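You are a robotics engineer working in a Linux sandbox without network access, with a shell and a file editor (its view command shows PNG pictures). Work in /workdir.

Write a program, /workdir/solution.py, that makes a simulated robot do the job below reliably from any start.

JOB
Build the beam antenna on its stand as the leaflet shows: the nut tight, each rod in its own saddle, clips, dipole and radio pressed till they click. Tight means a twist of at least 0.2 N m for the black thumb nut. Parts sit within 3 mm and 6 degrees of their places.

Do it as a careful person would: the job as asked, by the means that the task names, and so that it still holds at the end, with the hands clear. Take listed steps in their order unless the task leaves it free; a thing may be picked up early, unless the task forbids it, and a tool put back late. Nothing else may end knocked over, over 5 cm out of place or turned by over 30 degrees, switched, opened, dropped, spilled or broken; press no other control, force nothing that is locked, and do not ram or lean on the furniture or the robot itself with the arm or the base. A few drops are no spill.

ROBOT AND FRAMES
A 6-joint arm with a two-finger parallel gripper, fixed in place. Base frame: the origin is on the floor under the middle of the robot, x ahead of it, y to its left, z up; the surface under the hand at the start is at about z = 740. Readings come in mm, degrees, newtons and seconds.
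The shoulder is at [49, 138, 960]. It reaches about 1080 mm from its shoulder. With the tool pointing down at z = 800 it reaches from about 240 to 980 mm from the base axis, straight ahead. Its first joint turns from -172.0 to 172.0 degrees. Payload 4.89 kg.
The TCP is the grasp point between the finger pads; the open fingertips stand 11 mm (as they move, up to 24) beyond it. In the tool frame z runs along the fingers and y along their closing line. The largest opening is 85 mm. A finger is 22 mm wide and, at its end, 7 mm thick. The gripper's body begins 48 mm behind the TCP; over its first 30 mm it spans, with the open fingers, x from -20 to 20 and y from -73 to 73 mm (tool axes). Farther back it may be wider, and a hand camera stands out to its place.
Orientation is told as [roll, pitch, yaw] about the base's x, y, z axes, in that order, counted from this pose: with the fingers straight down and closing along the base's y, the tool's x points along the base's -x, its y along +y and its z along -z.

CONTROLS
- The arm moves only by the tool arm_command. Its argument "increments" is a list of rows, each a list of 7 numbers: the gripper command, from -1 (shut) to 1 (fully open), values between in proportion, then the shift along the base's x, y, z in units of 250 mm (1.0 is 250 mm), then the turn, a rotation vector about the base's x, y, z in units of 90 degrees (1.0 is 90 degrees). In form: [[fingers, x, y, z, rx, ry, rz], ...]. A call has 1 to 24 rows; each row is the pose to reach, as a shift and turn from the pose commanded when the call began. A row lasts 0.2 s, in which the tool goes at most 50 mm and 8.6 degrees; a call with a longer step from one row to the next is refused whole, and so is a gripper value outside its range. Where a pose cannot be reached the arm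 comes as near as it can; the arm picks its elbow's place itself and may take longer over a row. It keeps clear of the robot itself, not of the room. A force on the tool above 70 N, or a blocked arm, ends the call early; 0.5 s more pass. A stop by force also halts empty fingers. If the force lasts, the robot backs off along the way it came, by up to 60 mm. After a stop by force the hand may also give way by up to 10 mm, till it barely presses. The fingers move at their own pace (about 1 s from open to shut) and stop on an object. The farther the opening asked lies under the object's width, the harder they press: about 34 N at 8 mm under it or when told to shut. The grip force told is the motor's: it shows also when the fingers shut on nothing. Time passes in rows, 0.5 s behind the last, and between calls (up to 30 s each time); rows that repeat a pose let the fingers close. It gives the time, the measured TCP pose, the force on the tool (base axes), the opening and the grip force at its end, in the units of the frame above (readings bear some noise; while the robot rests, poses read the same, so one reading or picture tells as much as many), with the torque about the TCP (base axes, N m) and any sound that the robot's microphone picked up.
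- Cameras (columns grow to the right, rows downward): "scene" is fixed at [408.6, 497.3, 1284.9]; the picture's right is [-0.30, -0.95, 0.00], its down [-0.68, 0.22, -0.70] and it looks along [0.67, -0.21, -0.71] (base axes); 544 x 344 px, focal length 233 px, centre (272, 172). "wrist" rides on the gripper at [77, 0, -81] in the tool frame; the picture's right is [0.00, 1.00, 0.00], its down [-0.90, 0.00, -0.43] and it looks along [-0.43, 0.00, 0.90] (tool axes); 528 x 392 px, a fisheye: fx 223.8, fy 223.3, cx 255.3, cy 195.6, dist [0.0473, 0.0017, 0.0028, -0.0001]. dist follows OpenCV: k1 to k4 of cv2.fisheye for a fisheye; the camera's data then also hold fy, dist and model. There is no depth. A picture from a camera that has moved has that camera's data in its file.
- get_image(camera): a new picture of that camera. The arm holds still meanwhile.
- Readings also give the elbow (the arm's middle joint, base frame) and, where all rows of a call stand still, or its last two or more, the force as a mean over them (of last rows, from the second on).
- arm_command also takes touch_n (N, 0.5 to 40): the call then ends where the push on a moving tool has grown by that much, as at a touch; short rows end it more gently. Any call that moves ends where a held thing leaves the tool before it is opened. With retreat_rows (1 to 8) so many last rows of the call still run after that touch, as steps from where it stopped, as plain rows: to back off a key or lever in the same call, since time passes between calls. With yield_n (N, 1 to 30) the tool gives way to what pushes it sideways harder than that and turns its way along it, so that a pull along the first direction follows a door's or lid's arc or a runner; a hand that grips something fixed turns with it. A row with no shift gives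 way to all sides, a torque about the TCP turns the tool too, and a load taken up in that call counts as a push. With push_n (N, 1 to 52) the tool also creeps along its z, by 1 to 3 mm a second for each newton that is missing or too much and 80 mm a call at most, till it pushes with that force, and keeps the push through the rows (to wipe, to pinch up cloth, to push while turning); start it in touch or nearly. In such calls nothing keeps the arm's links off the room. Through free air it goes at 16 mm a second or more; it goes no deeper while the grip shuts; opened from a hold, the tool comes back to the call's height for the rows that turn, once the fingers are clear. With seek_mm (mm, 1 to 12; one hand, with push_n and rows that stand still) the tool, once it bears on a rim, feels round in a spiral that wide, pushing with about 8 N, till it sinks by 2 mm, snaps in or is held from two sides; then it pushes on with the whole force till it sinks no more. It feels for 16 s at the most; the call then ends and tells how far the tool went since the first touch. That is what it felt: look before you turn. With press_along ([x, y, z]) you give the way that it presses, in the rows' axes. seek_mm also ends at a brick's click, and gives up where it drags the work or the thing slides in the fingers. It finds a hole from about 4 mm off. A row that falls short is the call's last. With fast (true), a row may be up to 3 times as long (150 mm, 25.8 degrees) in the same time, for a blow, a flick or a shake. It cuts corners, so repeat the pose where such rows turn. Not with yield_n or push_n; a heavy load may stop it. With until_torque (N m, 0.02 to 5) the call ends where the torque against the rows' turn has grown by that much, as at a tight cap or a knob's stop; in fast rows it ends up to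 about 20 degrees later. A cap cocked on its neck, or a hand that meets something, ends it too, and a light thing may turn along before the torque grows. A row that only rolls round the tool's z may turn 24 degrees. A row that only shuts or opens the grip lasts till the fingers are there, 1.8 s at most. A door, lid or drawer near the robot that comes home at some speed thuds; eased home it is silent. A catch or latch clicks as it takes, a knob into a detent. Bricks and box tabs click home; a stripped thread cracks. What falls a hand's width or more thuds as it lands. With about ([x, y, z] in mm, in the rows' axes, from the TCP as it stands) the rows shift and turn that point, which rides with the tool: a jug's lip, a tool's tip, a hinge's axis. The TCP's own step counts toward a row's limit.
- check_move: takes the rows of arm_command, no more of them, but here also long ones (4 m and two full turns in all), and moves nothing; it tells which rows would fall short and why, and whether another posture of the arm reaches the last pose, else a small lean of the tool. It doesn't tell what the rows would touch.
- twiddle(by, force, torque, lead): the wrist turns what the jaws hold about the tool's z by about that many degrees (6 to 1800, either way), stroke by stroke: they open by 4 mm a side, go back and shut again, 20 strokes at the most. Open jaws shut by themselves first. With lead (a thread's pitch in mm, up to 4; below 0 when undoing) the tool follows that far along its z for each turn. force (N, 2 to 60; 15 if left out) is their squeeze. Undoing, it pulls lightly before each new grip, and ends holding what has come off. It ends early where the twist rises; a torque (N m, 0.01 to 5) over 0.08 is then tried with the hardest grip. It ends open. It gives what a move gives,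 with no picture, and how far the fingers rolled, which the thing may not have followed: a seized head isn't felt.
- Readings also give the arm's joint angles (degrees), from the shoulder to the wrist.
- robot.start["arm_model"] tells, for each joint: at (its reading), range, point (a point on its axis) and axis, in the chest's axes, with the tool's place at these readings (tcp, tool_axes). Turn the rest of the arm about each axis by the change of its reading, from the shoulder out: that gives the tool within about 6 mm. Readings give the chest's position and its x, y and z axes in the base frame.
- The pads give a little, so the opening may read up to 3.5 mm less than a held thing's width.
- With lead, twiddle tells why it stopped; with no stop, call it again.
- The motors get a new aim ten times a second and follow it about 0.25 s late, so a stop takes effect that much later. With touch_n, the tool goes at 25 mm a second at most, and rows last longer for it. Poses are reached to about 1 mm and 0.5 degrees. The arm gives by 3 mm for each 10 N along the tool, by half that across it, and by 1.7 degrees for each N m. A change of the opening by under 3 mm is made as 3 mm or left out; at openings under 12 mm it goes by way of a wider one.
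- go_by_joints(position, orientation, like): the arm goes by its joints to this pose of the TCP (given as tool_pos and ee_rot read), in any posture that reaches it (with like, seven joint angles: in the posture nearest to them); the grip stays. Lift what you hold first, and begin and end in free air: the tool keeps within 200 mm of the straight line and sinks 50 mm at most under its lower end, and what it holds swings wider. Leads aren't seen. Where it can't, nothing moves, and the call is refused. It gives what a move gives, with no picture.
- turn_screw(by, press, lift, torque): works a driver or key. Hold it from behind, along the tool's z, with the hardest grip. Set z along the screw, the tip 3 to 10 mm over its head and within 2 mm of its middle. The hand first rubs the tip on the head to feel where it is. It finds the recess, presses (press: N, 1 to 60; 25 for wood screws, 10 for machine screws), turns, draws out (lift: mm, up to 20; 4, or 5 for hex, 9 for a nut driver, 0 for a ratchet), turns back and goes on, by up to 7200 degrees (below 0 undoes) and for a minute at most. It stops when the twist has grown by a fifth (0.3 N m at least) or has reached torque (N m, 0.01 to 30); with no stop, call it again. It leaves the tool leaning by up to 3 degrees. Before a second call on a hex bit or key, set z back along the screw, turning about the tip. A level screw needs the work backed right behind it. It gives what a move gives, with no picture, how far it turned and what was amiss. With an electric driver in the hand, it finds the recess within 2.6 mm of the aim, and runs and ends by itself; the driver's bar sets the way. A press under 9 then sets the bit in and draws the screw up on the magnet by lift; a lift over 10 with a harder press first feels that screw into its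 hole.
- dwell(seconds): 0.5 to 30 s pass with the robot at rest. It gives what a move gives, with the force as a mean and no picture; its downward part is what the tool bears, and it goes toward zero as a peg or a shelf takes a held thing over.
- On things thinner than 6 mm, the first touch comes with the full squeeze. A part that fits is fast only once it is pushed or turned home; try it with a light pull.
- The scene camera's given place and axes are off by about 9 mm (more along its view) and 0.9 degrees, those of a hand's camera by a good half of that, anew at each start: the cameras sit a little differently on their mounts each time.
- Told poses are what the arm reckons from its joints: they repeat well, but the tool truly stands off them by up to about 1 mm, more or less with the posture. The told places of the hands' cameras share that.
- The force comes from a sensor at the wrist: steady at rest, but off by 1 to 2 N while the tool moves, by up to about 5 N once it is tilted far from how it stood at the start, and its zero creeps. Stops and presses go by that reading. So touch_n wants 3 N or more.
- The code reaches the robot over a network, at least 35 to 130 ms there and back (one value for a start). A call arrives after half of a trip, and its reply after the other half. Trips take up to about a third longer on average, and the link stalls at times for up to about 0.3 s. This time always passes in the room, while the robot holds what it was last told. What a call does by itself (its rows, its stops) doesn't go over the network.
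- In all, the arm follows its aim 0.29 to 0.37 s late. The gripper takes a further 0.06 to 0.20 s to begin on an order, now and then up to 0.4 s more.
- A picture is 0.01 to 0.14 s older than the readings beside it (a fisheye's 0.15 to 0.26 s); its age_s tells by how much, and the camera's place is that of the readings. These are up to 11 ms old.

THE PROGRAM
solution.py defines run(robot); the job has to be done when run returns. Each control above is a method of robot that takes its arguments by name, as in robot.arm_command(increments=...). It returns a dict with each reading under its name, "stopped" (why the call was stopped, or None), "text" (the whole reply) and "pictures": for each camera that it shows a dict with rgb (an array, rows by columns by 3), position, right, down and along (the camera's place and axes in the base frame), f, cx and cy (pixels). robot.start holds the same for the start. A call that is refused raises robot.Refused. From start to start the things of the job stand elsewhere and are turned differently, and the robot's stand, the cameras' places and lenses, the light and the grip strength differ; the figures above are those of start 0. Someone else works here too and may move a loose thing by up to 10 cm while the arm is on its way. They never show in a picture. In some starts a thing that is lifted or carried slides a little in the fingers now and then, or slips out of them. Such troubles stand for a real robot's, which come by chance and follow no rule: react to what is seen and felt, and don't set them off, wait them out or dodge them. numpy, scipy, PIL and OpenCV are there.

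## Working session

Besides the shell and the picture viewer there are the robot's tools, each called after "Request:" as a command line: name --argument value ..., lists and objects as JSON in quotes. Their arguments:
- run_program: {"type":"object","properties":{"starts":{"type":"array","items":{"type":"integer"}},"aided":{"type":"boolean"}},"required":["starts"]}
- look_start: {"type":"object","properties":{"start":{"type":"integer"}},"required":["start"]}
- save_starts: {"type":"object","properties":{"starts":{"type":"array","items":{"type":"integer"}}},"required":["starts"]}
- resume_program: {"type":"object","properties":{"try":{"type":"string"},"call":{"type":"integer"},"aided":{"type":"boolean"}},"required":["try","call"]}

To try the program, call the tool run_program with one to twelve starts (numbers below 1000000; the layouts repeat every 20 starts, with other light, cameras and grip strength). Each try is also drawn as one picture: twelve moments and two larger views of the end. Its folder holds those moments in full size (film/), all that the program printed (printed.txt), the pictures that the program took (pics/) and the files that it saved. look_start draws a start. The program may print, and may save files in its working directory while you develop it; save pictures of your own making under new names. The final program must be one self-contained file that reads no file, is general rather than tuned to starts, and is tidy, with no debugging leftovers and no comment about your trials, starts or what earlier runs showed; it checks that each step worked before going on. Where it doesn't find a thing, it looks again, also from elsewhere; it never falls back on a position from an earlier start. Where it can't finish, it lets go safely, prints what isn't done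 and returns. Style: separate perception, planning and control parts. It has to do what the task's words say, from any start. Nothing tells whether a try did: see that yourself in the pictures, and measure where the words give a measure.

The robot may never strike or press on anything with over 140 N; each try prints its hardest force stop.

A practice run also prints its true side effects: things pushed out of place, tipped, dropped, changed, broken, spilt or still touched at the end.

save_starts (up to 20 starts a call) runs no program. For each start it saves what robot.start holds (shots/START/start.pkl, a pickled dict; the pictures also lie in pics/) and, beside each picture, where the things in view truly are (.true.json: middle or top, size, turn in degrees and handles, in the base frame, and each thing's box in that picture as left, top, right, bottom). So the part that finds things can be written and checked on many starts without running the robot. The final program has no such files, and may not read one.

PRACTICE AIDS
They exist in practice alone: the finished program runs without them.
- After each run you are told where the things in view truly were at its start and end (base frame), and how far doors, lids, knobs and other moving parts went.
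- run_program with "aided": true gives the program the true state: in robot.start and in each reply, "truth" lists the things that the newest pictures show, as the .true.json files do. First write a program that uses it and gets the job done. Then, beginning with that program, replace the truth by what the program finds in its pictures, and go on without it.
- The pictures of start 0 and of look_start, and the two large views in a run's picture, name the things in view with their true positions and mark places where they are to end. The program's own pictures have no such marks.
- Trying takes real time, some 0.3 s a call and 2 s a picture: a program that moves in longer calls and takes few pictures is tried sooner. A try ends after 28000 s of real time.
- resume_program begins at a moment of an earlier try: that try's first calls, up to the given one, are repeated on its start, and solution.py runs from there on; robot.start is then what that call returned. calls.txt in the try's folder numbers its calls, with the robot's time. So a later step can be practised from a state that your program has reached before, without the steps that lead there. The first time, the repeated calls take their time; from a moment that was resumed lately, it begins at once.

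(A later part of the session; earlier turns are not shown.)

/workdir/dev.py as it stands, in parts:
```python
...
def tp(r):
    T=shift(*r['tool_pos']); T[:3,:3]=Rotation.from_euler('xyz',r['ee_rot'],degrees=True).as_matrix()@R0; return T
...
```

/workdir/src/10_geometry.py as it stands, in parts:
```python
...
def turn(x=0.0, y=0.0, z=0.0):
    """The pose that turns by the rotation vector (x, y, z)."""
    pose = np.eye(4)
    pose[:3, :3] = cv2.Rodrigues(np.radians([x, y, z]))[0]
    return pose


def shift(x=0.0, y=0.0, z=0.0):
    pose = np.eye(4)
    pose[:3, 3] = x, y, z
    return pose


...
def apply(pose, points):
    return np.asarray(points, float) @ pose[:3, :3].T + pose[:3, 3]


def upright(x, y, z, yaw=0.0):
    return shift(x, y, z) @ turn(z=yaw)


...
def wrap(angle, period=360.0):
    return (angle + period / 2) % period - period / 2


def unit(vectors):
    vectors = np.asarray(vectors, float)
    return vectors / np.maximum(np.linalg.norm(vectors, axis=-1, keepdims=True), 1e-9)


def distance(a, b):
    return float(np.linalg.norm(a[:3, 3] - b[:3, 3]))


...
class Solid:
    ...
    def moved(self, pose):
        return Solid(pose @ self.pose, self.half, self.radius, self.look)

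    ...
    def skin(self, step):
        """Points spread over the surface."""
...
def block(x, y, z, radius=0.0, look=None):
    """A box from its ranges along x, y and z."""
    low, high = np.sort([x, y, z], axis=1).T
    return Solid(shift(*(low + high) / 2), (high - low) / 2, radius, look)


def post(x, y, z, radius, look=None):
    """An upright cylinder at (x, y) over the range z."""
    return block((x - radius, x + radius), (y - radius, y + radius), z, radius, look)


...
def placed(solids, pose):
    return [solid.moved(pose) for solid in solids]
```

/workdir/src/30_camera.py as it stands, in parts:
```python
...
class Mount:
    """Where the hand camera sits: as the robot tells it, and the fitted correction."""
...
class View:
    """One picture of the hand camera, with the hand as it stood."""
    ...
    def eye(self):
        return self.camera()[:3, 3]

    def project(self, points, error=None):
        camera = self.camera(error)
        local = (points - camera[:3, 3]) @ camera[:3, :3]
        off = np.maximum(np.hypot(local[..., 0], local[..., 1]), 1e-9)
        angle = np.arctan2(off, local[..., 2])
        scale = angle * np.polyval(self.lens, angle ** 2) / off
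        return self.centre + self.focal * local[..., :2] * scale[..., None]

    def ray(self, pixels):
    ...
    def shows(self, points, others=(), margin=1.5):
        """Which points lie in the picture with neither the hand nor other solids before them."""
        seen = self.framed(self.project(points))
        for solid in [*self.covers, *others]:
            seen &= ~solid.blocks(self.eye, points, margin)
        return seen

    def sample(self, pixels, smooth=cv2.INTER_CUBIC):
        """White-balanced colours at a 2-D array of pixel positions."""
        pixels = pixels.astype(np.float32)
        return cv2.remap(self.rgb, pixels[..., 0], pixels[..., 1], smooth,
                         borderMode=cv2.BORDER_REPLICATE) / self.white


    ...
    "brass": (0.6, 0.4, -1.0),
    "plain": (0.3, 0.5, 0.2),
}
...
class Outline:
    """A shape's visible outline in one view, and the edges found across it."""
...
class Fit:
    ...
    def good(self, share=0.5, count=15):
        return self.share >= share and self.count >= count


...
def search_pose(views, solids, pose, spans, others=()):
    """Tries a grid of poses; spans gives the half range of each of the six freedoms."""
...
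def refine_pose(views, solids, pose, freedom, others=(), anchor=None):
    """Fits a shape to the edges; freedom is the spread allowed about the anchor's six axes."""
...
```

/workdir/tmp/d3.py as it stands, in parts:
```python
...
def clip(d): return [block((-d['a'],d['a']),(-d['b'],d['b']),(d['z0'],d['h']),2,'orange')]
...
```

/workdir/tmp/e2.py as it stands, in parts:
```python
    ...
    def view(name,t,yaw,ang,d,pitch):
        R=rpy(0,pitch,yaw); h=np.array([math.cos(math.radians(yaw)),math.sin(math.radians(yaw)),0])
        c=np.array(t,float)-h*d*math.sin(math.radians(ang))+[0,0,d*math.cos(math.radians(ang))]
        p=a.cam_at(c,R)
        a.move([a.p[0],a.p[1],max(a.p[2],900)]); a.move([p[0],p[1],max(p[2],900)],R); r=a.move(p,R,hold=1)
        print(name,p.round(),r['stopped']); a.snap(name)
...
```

```bash
cd /workdir; cat > src/20_shapes.py <<'E'
# ----------------------------------------------------------------------------
# The kit and the hand. A part's origin is the middle of its underside (a
# rod's: the middle of its axis); x runs along the boom, towards its short rods.
# ----------------------------------------------------------------------------

BENCH_Z = 740.0
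HEAD_Z = 56.0                # the stand's head, which bears the boom
STUD_Z = 78.5
PIN_X = 19.0
BAR_Z = 15.0                 # heights on the boom
GROOVE_Z = 18.0
SADDLE_Z = 24.0
PAD_X, PAD_Z = -95.0, 17.0
SADDLE_X = {"red": -150.0, "yellow": -40.0, "green": 42.0, "blue": 96.0, "purple": 150.0}
ROD_LENGTH = {"red": 168.0, "yellow": 146.0, "green": 138.0, "blue": 130.0, "purple": 122.0}
ROD_REST_Z = 19.5            # a rod's axis over the bench, on the rod rest
HOLDER_Z = 17.0              # the radio's holder
DIPOLE_Z = 20.0
FULL_OPENING = 85.0


@dataclass(frozen=True, eq=False)
class Kind:
    """What a part looks like and how it may lie."""
    name: str
    solids: list
    look: str                # the colour by which it is first spotted
    period: float            # it is the same after this turn about z; 0 if it is round
    rests: tuple             # its poses over the bench as it may lie there


def disc(x, z, radius, look):
    return post(x, 0, (z - 0.01, z + 0.01), radius, look)


def boom_solids():
    solids = [block((-168, 168), (-10, 10), (0, BAR_Z)),
              block((PAD_X - 17, PAD_X + 17), (-10, 10), (BAR_Z, PAD_Z)),
              disc(0, BAR_Z, 3.3, "dark"), disc(PIN_X, BAR_Z, 2.7, "dark")]
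    for x in SADDLE_X.values():
        solids.append(block((x - 4, x + 4), (-10, 10), (BAR_Z, GROOVE_Z), look="dark"))
        for side in (1, -1):
            solids += [block((x + 3.4 * side, x + 14 * side), (-10, 10), (BAR_Z, SADDLE_Z), look="dark"),
                       post(x + 9 * side, 0, (SADDLE_Z, SADDLE_Z + 5), 2, "dark")]
    return solids + [post(PAD_X + 10 * side, 0, (PAD_Z, PAD_Z + 7), 2.5) for side in (1, -1)]


def rod_kind(colour):
    half = ROD_LENGTH[colour] / 2 - 0.5
    solids = [bar((-half, half), 0, 2.9, colour), bar((12.6, 26), 0, 5.8, colour),
              bar((-26, -12.6), 0, 5.8, colour)]
    return Kind(colour + " rod", solids, colour, 180, (shift(z=ROD_REST_Z), shift(z=6.0)))


FLAT = (shift(),)
STAND = Kind("stand", [block((-44.7, 44.7), (-39.7, 39.7), (2.4, 5.6), 2, "dark"), post(0, 0, (5, 51), 10),
                       block((-25.8, 25.8), (-11.8, 11.8), (51, HEAD_Z - 0.4), look="dark"),
                       post(0, 0, (HEAD_Z, STUD_Z), 3)], "dark", 180, FLAT)
BOOM = Kind("boom", boom_solids(), "dark", 360, FLAT)
NUT = Kind("nut", [post(0, 0, (3.7, 14.2), 13.8, "dark"), post(0, 0, (0, 3.7), 9)], "dark", 0, FLAT)
RODS = {colour: rod_kind(colour) for colour in SADDLE_X}
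CLIP = Kind("clip", [block((-13.8, 13.8), (-7.85, 7.85), (0.5, 13), 2, "orange")], "orange", 180, FLAT)
DIPOLE = Kind("dipole", [block((-16.9, 16.9), (-13.9, 13.9), (0, DIPOLE_Z), 3, "plain"),
                         bar((14, 77.6), 11.3, 2.4, "brass"), bar((-77.6, -14), 11.3, 2.4, "brass"),
                         disc(0, DIPOLE_Z + 0.3, 5.3, "brass")], "brass", 180, FLAT)
RADIO = Kind("radio", [post(0, 0, (0.8, 41.2), 9.8, "teal"), post(0, 0, (-9, 0.8), 2.7)], "teal", 0,
             (shift(z=HOLDER_Z),))
LEAFLET = Kind("leaflet", [block((-210, 210), (0, 1), (0, 297), look="paper").moved(turn(x=-26))],
               "paper", 360, FLAT)
ROD_REST = [block((-85, 85), (-50, 50), (0, 10)), block((-85, 85), (36, 48), (0, 21)),
            block((-85, 85), (-48, -36), (0, 21))]
HOLDER = [post(0, 0, (0, HOLDER_Z), 29)]


def finger_length(opening):
    """How far the fingertips stand beyond the TCP; they swing back as they open."""
    return float(np.interp(opening, (0, 17, 30, 50, 70, 85), (24.6, 24.1, 23.3, 20.6, 15.9, 11.0)))


def hand_solids(opening, with_camera=True):
    """The hand in the tool frame."""
    tip, inner = finger_length(opening), opening / 2
    solids = [block((-20, 20), (-73, 73), (-78, -48)), post(0, 0, (-260, -72), 41)]
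    for side in (1, -1):
        solids += [block((-11, 11), (side * inner, side * (inner + 7)), (tip - 38, tip)),
                   block((-8, 8), (side * (inner + 7), side * (inner + 15)), (tip - 38, tip - 4)),
                   block((-19, 19), (side * (inner + 3), side * (inner + 20)), (-48, tip - 36)),
                   block((-15, 15), (side * (inner + 15), side * min(inner + 42, 73)), (-48, tip - 41))]
    if with_camera:
        solids += [block((40, 100), (-25, 25), (-125, -68)), block((-64, -35), (-25, 25), (-140, -78))]
    return solids


E
sed -i 's/    "plain": (0.3, 0.5, 0.2),/    "paper": (1.3, 0.3, -1.3),\n    "plain": (0.3, 0.5, 0.2),/' src/30_camera.py
cat > src/40_finder.py <<'E'
# ----------------------------------------------------------------------------
# Perception: finding parts on the bench and in the hand.
# ----------------------------------------------------------------------------

# Hue (degrees), its tolerance, and the range of saturation.
COLOURS = {
    "red": (0, 11, 0.35, 2.0),
    "orange": (20, 9, 0.52, 2.0),
    "yellow": (44, 8, 0.45, 2.0),
    "brass": (44, 10, 0.22, 2.0),
    "green": (130, 24, 0.16, 2.0),
    "teal": (176, 16, 0.30, 2.0),
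    "blue": (223, 18, 0.28, 2.0),
    "purple": (277, 24, 0.20, 2.0),
    "paper": (38, 25, 0.05, 0.30),
}
LYING = np.array([20.0, 20.0, 0.3, 0.0, 0.0, 20.0])


def colour_score(colours, look):
    """From 0 to 1: how well white-balanced colours (rows, columns, 3) match a look."""
    hue, saturation, value = cv2.split(cv2.cvtColor(np.clip(colours, 0, None).astype(np.float32),
                                                    cv2.COLOR_RGB2HSV))
    middle, tolerance, low, high = COLOURS[look]
    return (np.clip(2.0 - 1.5 * np.abs(wrap(hue - middle)) / tolerance, 0, 1)
            * np.clip((saturation - low) / min(low, 0.12) + 0.5, 0, 1)
            * np.clip((high - saturation) / 0.05, 0, 1) * (value > 22))


class Plan:
    """A view laid flat on level planes round a point; columns run along x, rows along y."""

    def __init__(self, view, middle, radius, cell):
        self.view, self.cell = view, cell
        steps = np.arange(-radius, radius + cell / 2, cell)
        self.xy = np.stack(np.meshgrid(middle[0] + steps, middle[1] + steps), -1)
        self._clear = self._clear_pixels()

    def _clear_pixels(self):
        rows, columns = self.view.rgb.shape[:2]
        pixels = np.stack(np.meshgrid(np.arange(1.5, columns, 4), np.arange(1.5, rows, 4)), -1)
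        far = self.view.eye + 400 * self.view.ray(pixels.reshape(-1, 2))
        clear = self.view.shows(far).reshape(pixels.shape[:2]).astype(np.uint8)
        return cv2.resize(clear, (columns, rows), interpolation=cv2.INTER_NEAREST)

    def layer(self, z):
        """The colours on the plane at height z, and where they are to be trusted."""
        points = np.dstack([self.xy, np.full(self.xy.shape[:2], z)])
        pixels = self.view.project(points).astype(np.float32)
        seen = cv2.remap(self._clear, pixels[..., 0], pixels[..., 1], cv2.INTER_NEAREST) > 0
        seen &= unit(self.view.eye - points)[..., 2] > 0.5
        return self.view.sample(pixels, cv2.INTER_LINEAR), seen

    def score(self, z, look):
        """From 0 to 1 where the plane at height z shows a look; NaN where it isn't seen."""
        colours, seen = self.layer(z)
        if look != "dark":
            return np.where(seen, colour_score(colours, look), np.nan)
        level = colours.max(2)
        coarse = cv2.resize(level, None, fx=self.cell / 8, fy=self.cell / 8, interpolation=cv2.INTER_AREA)
        ground = ndimage.gaussian_filter(ndimage.percentile_filter(coarse, 65, size=17), 2)
        ground = cv2.resize(ground, level.shape[::-1], interpolation=cv2.INTER_LINEAR)
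        grey = np.ptp(colours, axis=2) < 0.3 * level + 6
        return np.where(seen, np.clip((0.85 - level / (ground + 1)) / 0.3, 0, 1) * grey, np.nan)


def footprint(solids, look, cell):
    """Points inside the coloured parts of a shape seen from above, and in a band round them."""
    points = np.vstack([solid.skin(cell) for solid in solids if solid.look == look])
    points = points[points[:, 2] < points[:, 2].min() + 45]
    size = int(np.linalg.norm(points[:, :2], axis=1).max() / cell + 12 / cell)
    mask = np.zeros((2 * size + 1, 2 * size + 1), bool)
    index = np.rint(points[:, :2] / cell).astype(int) + size
    mask[index[:, 1], index[:, 0]] = True
    mask = ndimage.binary_closing(mask)
    away = ndimage.distance_transform_edt(~mask) * cell
    band = (away > 2.5) & (away < 8)
    return mask.astype(np.float32), band.astype(np.float32), np.percentile(points[:, 2], (15, 85))


def spot(plan, kind, rest, count):
    """Rough poses where a kind's footprint best matches its colour, the best first."""
    inside, band, heights = footprint(placed(kind.solids, rest), kind.look, plan.cell)
    score = np.mean([plan.score(BENCH_Z + z, kind.look) for z in heights], axis=0)
    score = np.nan_to_num(score - 0.4).astype(np.float32)
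    template = inside / inside.sum() - band / band.sum()
    size = len(template) // 2
    turns = math.ceil(math.radians(kind.period) * size / 2.5)
    best, best_yaw = np.full(score.shape, -1.0, np.float32), np.zeros(score.shape)
    for yaw in np.linspace(0, kind.period, max(turns, 1), endpoint=False):
        turned = cv2.warpAffine(template, cv2.getRotationMatrix2D((size, size), -yaw, 1), template.shape)
        match = cv2.filter2D(score, -1, turned, borderType=cv2.BORDER_CONSTANT)
        best_yaw[match > best] = yaw
        best = np.maximum(best, match)
    peaks = np.argwhere((best == ndimage.maximum_filter(best, int(18 / plan.cell))) & (best > 0.22))
    peaks = sorted(map(tuple, peaks), key=lambda peak: -best[peak])[:count]
    return [upright(*plan.xy[peak], BENCH_Z, best_yaw[peak]) @ rest for peak in peaks]


def freedom_of(kind, freedom):
    """Takes the meaningless turn away from a round part's freedoms."""
    return np.asarray(freedom, float) * [1, 1, 1, 1, 1, kind.period > 0]


def colour_share(view, kind, pose, others=()):
    """How much of what the view shows of a shape has its colour."""
    if kind.look not in COLOURS:
        return 1.0
    outline = Outline(view, kind.solids, pose, 1, others)
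    if not outline.count or not (outline.looks == kind.look).any():
        return 0.0
    inner = (outline.pixels - 1.5 * outline.normals)[outline.looks == kind.look]
    return float(np.mean(colour_score(view.sample(inner[None]), kind.look) > 0.3))


def seen_share(view, kind, pose, others=()):
    points = np.vstack([solid.skin(6) for solid in kind.solids if solid.look])
    return float(np.mean(view.shows(apply(pose, points), others, 0.0)))


def fit_lying(views, kind, pose, others=(), freedom=LYING):
    """Fits a part that lies within a few millimetres of a pose."""
    size = max(np.linalg.norm(solid.pose[:2, 3]) + solid.half.max() for solid in kind.solids)
    spans = freedom_of(kind, (5, 5, 0, 0, 0, math.degrees(3.5 / size)))
    start = search_pose(views, kind.solids, pose, spans, others)
    return refine_pose(views, kind.solids, start, freedom_of(kind, freedom), others)


def find(view, kind, middle, radius, others=(), count=4, freedom=LYING):
    """All things of a kind that the view shows round a point, the surest first."""
    cell = max(1.0, (view.eye[2] - BENCH_Z) / 200) * (2 if kind in (BOOM, STAND, LEAFLET) else 1)
    plan = Plan(view, middle, radius, cell)
    fits = []
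    for rest in kind.rests:
        for rough in spot(plan, kind, rest, count):
            fit = fit_lying([view], kind, rough, others, freedom)
            if (fit.good(0.55) and seen_share(view, kind, fit.pose, others) > 0.45
                    and colour_share(view, kind, fit.pose, others) > 0.5):
                fits.append(fit)
    fits.sort(key=lambda fit: -fit.share)
    return [fit for k, fit in enumerate(fits) if all(distance(fit.pose, o.pose) > 14 for o in fits[:k])]


E
cat > tmp/d6.py <<'E'
exec(open('/workdir/dev.py').read())
import time
np.set_printoptions(suppress=True,linewidth=200,precision=1)
NAMES={'boom':'antenna boom','nut':'black thumb nut','clip':'orange rod clip','dipole':'white dipole block','radio':'teal link radio','leaflet':'leaflet','stand':'x',**{c+' rod':c+' antenna rod' for c in RODS}}
KS=[STAND,BOOM,NUT,CLIP,DIPOLE,RADIO,*RODS.values()]
for s in map(int,sys.argv[1:]):
  out=[];t0=time.time()
  L=[pickle.load(open(f'runs/00{5 if s<10 else 6}_start{s}/sv{k}.pkl','rb')) for k in (0,1)]
  truth=L[0][1]['truth']+L[1][1]['truth']
  for kind in KS:
    o=''
    for a,r in L:
        v=View(r['pictures']['wrist'],Mount(),tp(a),85)
        for f in find(v,kind,v.eye[:2]+[80,0],380,count=8 if kind in(CLIP,NUT) else 3,freedom=np.array([20,20,8,0,0,20])):
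            d=min([np.linalg.norm(f.pose[:2,3]-t['centre'][:2]) for t in truth if t['name']==NAMES[kind.name]]+[999])
            o+=f' {int(f.share*100)}' if d<14 else f' !{int(f.share*100)}@{f.pose[0,3]:.0f},{f.pose[1,3]:.0f}'
        o+=' /'
    out.append(kind.name[:3]+o[:-2])
  print(s,' | '.join(out),'%.0fs'%(time.time()-t0),flush=True)
E
export OMP_NUM_THREADS=1 OPENBLAS_NUM_THREADS=1; python3 tmp/d6.py 0 1 2 3 4 5 6 7 8 9 > tmp/o1 2>&1 & python3 tmp/d6.py 10 11 12 13 14 15 16 17 18 19 > tmp/o2 2>&1; wait; cat tmp/o1 tmp/o2
```

```text
0 sta !100@671,381 / !100@672,384 | boo 97 !55@843,110 / 99 !59@843,111 | nut 100 !65@837,152 !65@829,205 !65@790,447 / 100 !65@788,448 !62@823,259 !62@840,152 !62@828,205 !61@969,265 | cli !91@570,463 !91@514,449 89 / 100 96 96 88 80 | dip 86 / 79 !65@565,146 | rad 99 / 98 | red 99 !58@607,44 !57@667,90 / 100 !59@667,96 !58@607,50 !56@667,85 !56@606,39 | yel 97 / 98 | gre 99 / 96 !58@628,8 !56@629,20 | blu 100 / 100 !57@562,94 !56@564,103 | pur 98 / 95 19s
1 sta !100@614,446 / !100@614,446 | boo 96 !60@751,194 / 96 | nut 100 !70@768,439 !62@762,297 !60@903,351 !58@765,353 / 100 !65@759,231 !61@772,541 !60@762,287 !56@768,427 | cli !95@531,463 !85@552,316 / 100 100 96 !90@486,506 82 | dip 82 / !60@648,247 | rad 100 / 98 | red 99 !59@609,151 !58@687,150 !58@688,152 / 100 97 !60@687,136 !60@609,135 !60@686,145 !60@609,144 | yel 99 !60@788,-1 !57@803,-4 / 98 !55@687,250 | gre 99 / 95 | blu 100 / 99 !57@609,212 | pur 94 / 96 !55@687,172 18s
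2 sta !100@668,441 / !97@667,439 | boo 97 !57@834,278 / 97 | nut 100 !65@845,386 !65@850,442 !63@846,329 / 100 !65@846,430 !62@857,629 !61@948,288 !61@847,374 !56@845,319 | cli 91 84 / 100 95 95 89 88 | dip 78 / 89 !55@640,265 | rad 100 / 95 | red 98 !60@626,161 !58@555,198 !55@558,194 / 99 !60@559,190 !59@627,155 !59@556,182 !58@626,147 | yel 97 / 97 | gre 99 / 89 87 | blu 98 / 97 | pur 98 / 95 18s
3 sta !100@615,291 / !98@614,292 | boo 99 !63@717,113 / 96 !57@717,113 | nut 100 !66@728,354 !61@726,268 !60@731,468 / !65@901,129 !58@723,148 !57@724,204 !56@726,260 | cli 96 95 79 75 72 / 100 96 95 82 | dip 85 !55@604,81 / 85 | rad 100 / | red 100 !60@562,-30 !57@642,-32 !57@642,-27 / | yel 98 / 99 | gre 98 !55@641,-70 / | blu 100 / 99 !59@641,32 !55@564,34 | pur 98 / 18s
4 sta !100@671,391 / !95@672,391 | boo 98 !58@804,192 / 98 !55@805,192 | nut 100 !68@859,431 !68@844,348 !66@833,292 / 100 !65@843,336 !63@1033,237 !56@885,531 | cli 84 79 75 65 / 100 100 100 92 80 | dip 86 / 82 !57@677,265 56 | rad 100 / 99 | red 100 !59@662,161 !59@593,192 / 95 !64@591,181 !60@662,146 !59@592,189 !59@662,155 | yel 100 !61@772,43 !57@781,20 !55@639,291 / 98 !55@640,283 | gre 99 / 98 !55@575,147 | blu 99 / 97 | pur 97 / 97 18s
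5 sta !100@666,394 / !96@668,395 | boo 97 !58@832,209 / 98 !58@837,211 | nut 100 !65@839,451 !60@840,365 !58@841,254 !55@1016,245 / 100 !65@836,361 !65@1087,395 !61@840,444 !59@841,555 | cli 96 82 81 / 100 100 92 88 82 | dip 85 / 95 !57@724,343 | rad 100 / 97 | red 100 !59@570,78 !59@641,47 / 97 !61@572,74 !60@573,85 !59@643,40 !57@643,53 | yel 97 / 98 !59@714,331 !59@716,323 | gre 99 / 87 84 | blu 97 / 100 !58@674,113 !57@604,139 | pur 95 / 97 17s
6 sta !100@719,384 / !100@719,385 | boo 96 !58@776,229 / 93 | nut 100 !75@813,464 !70@794,327 !65@786,272 !62@801,381 / !70@800,376 !68@795,322 !60@788,268 !58@829,569 !57@1021,249 | cli 86 86 80 80 / 95 92 92 90 90 | dip 85 / 78 !55@674,138 | rad 100 / 96 | red 98 !59@710,32 !59@631,32 / 97 !62@631,18 !60@708,31 !60@631,31 !59@710,19 | yel 97 / 96 | gre 96 !57@712,-6 / | blu 98 / 99 !58@709,94 !56@708,103 !56@631,103 | pur 91 / !93@670,58 !57@710,55 15s
7 sta !100@669,337 / !99@669,338 | boo 98 !57@865,175 / 98 !56@865,174 | nut 100 !62@872,273 !60@872,411 !58@872,328 !57@867,219 / 100 !74@1080,300 !69@870,406 !58@874,268 !58@874,212 !58@873,323 | cli 100 100 100 96 92 / 100 100 100 95 95 | dip 90 / 95 | rad 100 / | red 100 !59@661,-10 !58@660,-6 !57@736,-34 !56@733,-30 / | yel 100 / 93 !64@671,231 !59@667,237 | gre 99 / | blu 100 / 100 !60@759,24 !60@755,35 | pur 98 / 16s
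8 sta !100@625,442 / !100@624,445 | boo 97 !63@761,224 / 95 !55@761,226 | nut 100 !65@769,457 !62@766,320 !61@765,267 !58@765,374 / !100@611,23 !74@884,284 !65@770,566 !57@766,376 | cli 91 89 / 100 96 89 82 82 | dip 90 / 77 | rad / | red 98 !60@606,221 !58@606,217 !57@681,210 !55@680,205 / 99 !61@680,216 !58@605,220 !58@681,209 | yel 99 / 98 | gre 99 / 96 | blu 100 / 100 !55@615,290 | pur 97 / 95 16s
9 sta !100@767,436 / !100@768,437 | boo 97 !63@901,241 / 98 !65@902,241 | nut 100 !81@902,284 !65@874,475 !60@894,338 !60@886,393 !59@1070,274 !57@1056,253 / 100 !66@886,390 !62@895,336 !62@859,581 !58@875,472 !58@902,282 !55@1070,226 | cli 86 80 80 / 100 100 95 92 85 | dip 86 / !59@700,281 | rad / 98 | red 94 !59@680,172 / 99 !60@680,165 !60@678,172 !59@757,180 !57@754,187 | yel 100 / 99 | gre 94 / 91 | blu 97 / 100 !58@666,238 !56@741,252 | pur 98 / 95 16s
10 sta !100@771,339 / !100@768,339 | boo 98 / 98 | nut 100 !70@938,376 !58@937,237 !58@937,182 / 100 !58@937,286 !58@937,369 !57@1019,393 | cli 96 95 95 92 90 / 100 100 100 95 82 | dip 86 / 92 56 | rad 99 / | red 100 !62@773,2 !60@701,-29 !57@698,-24 / | yel 100 / 99 !60@844,307 !60@851,303 | gre 99 / | blu 95 / 98 95 !59@740,59 !57@738,70 | pur 99 / 94 22s
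11 sta !100@662,334 / !99@661,333 | boo 98 / 95 !58@780,45 | nut 100 !70@752,401 !63@785,88 !62@970,154 !58@775,199 !57@766,286 !56@776,144 / !100@688,209 !70@784,72 !66@778,129 !58@773,186 | cli 96 95 90 80 / 100 100 100 !92@571,288 !82@601,235 | dip 81 / | rad 100 / !98@861,59 | red 96 !60@625,-5 !59@558,-49 !58@559,-44 !57@626,-1 / | yel 93 !91@531,71 !71@501,51 !67@494,48 / !97@533,64 !95@530,53 | gre !97@614,-52 / | blu 96 !55@519,19 / !98@552,31 !89@549,19 !86@519,9 !57@582,36 | pur 95 / 20s
12 sta !100@673,340 / !99@674,342 | boo 98 !61@738,178 / 93 | nut 100 !70@776,416 !62@765,332 !60@748,222 !55@964,242 / 100 !64@771,409 !58@1072,376 !57@793,519 !55@758,270 | cli 96 96 95 82 80 / 100 100 96 95 82 | dip 70 / !57@649,120 | rad 99 / 98 | red 99 !59@623,9 !58@700,20 / 98 !61@700,22 | yel 99 / 98 | gre 98 / | blu 100 / 99 !59@690,84 !55@613,72 | pur 94 / 95 18s
13 sta !100@625,394 / !100@626,396 | boo 96 !57@759,165 / 94 | nut !75@753,401 !58@758,318 !57@760,263 !57@763,208 / 100 !65@761,206 !65@759,261 !59@757,315 !58@877,244 !56@1084,473 | cli 100 89 80 / 95 92 90 82 82 | dip 91 / 86 | rad / 79 | red 96 !57@644,39 !56@644,41 / 94 !92@612,32 !68@576,22 !57@647,49 !55@646,36 | yel 95 !60@732,85 / 98 | gre 98 / | blu 96 / 97 !57@545,73 !55@547,82 | pur 96 / 88 18s
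14 sta !100@716,439 / !100@718,441 | boo 98 !58@896,201 / 97 !56@896,201 | nut !74@879,354 !58@887,299 !58@896,245 !55@862,435 / 100 !65@861,430 !62@877,349 !62@896,241 !60@1045,320 !58@886,295 | cli 80 80 76 76 / 100 100 90 89 77 | dip 87 / | rad 100 / 98 | red 99 !62@652,199 !59@729,185 / 98 !61@653,199 !59@730,178 !58@654,192 !57@728,185 | yel 99 !59@948,26 !58@938,31 / 97 !56@672,301 | gre 98 / 90 | blu 100 / 99 !57@665,268 !56@743,250 | pur 97 / 94 16s
15 sta !100@664,345 / !100@667,348 | boo 97 !55@759,82 / 97 !58@762,81 | nut 100 !75@780,429 !61@764,124 !58@775,316 !58@905,210 !57@768,232 / !66@765,124 !62@767,178 !61@772,232 !60@782,423 !60@1002,347 !58@772,313 | cli 91 91 88 82 / 100 100 92 92 90 | dip 66 / !57@575,154 | rad 100 / 97 | red 100 !62@556,40 !57@631,59 / 100 !66@561,49 !65@559,36 !59@634,56 !56@635,67 | yel 100 !63@529,147 / 99 | gre 99 / !85@605,24 | blu 97 / 100 !59@541,103 !57@543,112 !55@616,125 | pur 98 / 99 16s
16 sta !100@715,382 / !99@714,386 | boo 97 !56@911,209 / 98 !60@909,210 | nut 100 !60@857,435 !58@1033,261 !58@891,303 !55@881,356 / 100 !62@879,357 !62@905,251 !61@860,436 !59@1019,255 !59@1031,234 !58@892,304 | cli 92 87 84 81 / 100 100 96 95 95 | dip 72 / !57@673,121 | rad 100 / 98 | red 100 !59@743,28 !58@669,4 !57@667,7 / 98 !64@739,33 | yel 99 !61@882,-11 / 97 | gre 98 / | blu 98 / 100 !59@645,75 !58@719,91 | pur 96 / 99 16s
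17 sta !100@665,291 / !97@667,293 | boo 98 !59@853,112 / 96 !57@855,112 | nut 100 !73@847,154 !66@942,161 !65@773,447 !61@833,206 !59@802,340 / 100 !70@849,151 !68@775,444 !64@1099,410 !62@837,204 !61@824,258 !57@803,338 | cli 100 96 92 83 82 / 96 95 95 92 80 | dip 79 / !56@638,21 | rad 99 / | red 99 !59@627,-89 !58@628,-83 / | yel 99 / 94 | gre 99 / | blu 100 / | pur 98 / 17s
18 sta !100@574,336 / !100@577,338 | boo 98 !61@656,178 / 96 | nut 100 !58@678,417 / 100 | cli 92 / 100 93 | dip 92 55 / 90 | rad / 99 | red 98 !56@542,-36 / | yel 93 93 !64@654,14 / 99 !87@475,70 !84@480,82 | gre 100 !80@460,-69 !73@465,-63 / | blu 94 / 100 !97@511,31 !60@554,39 !59@551,28 | pur 98 / 16s
19 sta !100@664,439 / !100@662,440 | boo 96 !60@797,272 / 98 !58@797,273 | nut !75@826,428 !66@819,374 !62@810,319 / 100 !68@804,314 !66@856,614 !62@1094,552 !61@815,367 !57@824,421 | cli 91 86 / 100 96 88 82 82 | dip 79 / 88 | rad 100 / 98 | red 100 !62@554,124 !59@626,97 !57@628,96 / 99 !61@554,122 !59@551,112 !59@624,84 !58@625,95 | yel 98 !58@745,347 !56@748,353 / 99 | gre 99 !57@539,89 / 94 | blu 97 / 100 !57@580,190 | pur 99 / 98 17s
```

```bash
cd /workdir; ls; ls src tmp runs | head -100; wc -l src/*.py
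```

```text
dev.py
lib0.py
mont.py
pics
runs
shots
solution.py
src
start0
tmp
runs:
002_start1
003_start0
004_start0
005_start0
005_start1
005_start2
005_start3
005_start4
005_start5
005_start6
005_start7
005_start8
005_start9
006_start10
006_start11
006_start12
006_start13
006_start14
006_start15
006_start16
006_start17
006_start18
006_start19

src:
00_head.py
10_geometry.py
20_shapes.py
30_camera.py
40_finder.py

tmp:
a.png
all.txt
b.png
cal0.npy
cal1.npy
cal2.npy
d1.py
d2.py
d3.py
d4.py
d5.py
d6.py
e1.py
e2.py
e3.py
leafplane.npy
m_scene0.png
m_scene1.png
m_wrist0.png
m_wrist1.png
mont.py
o1
o2
   10 src/00_head.py
  191 src/10_geometry.py
   93 src/20_shapes.py
  230 src/30_camera.py
  143 src/40_finder.py
  667 total
```

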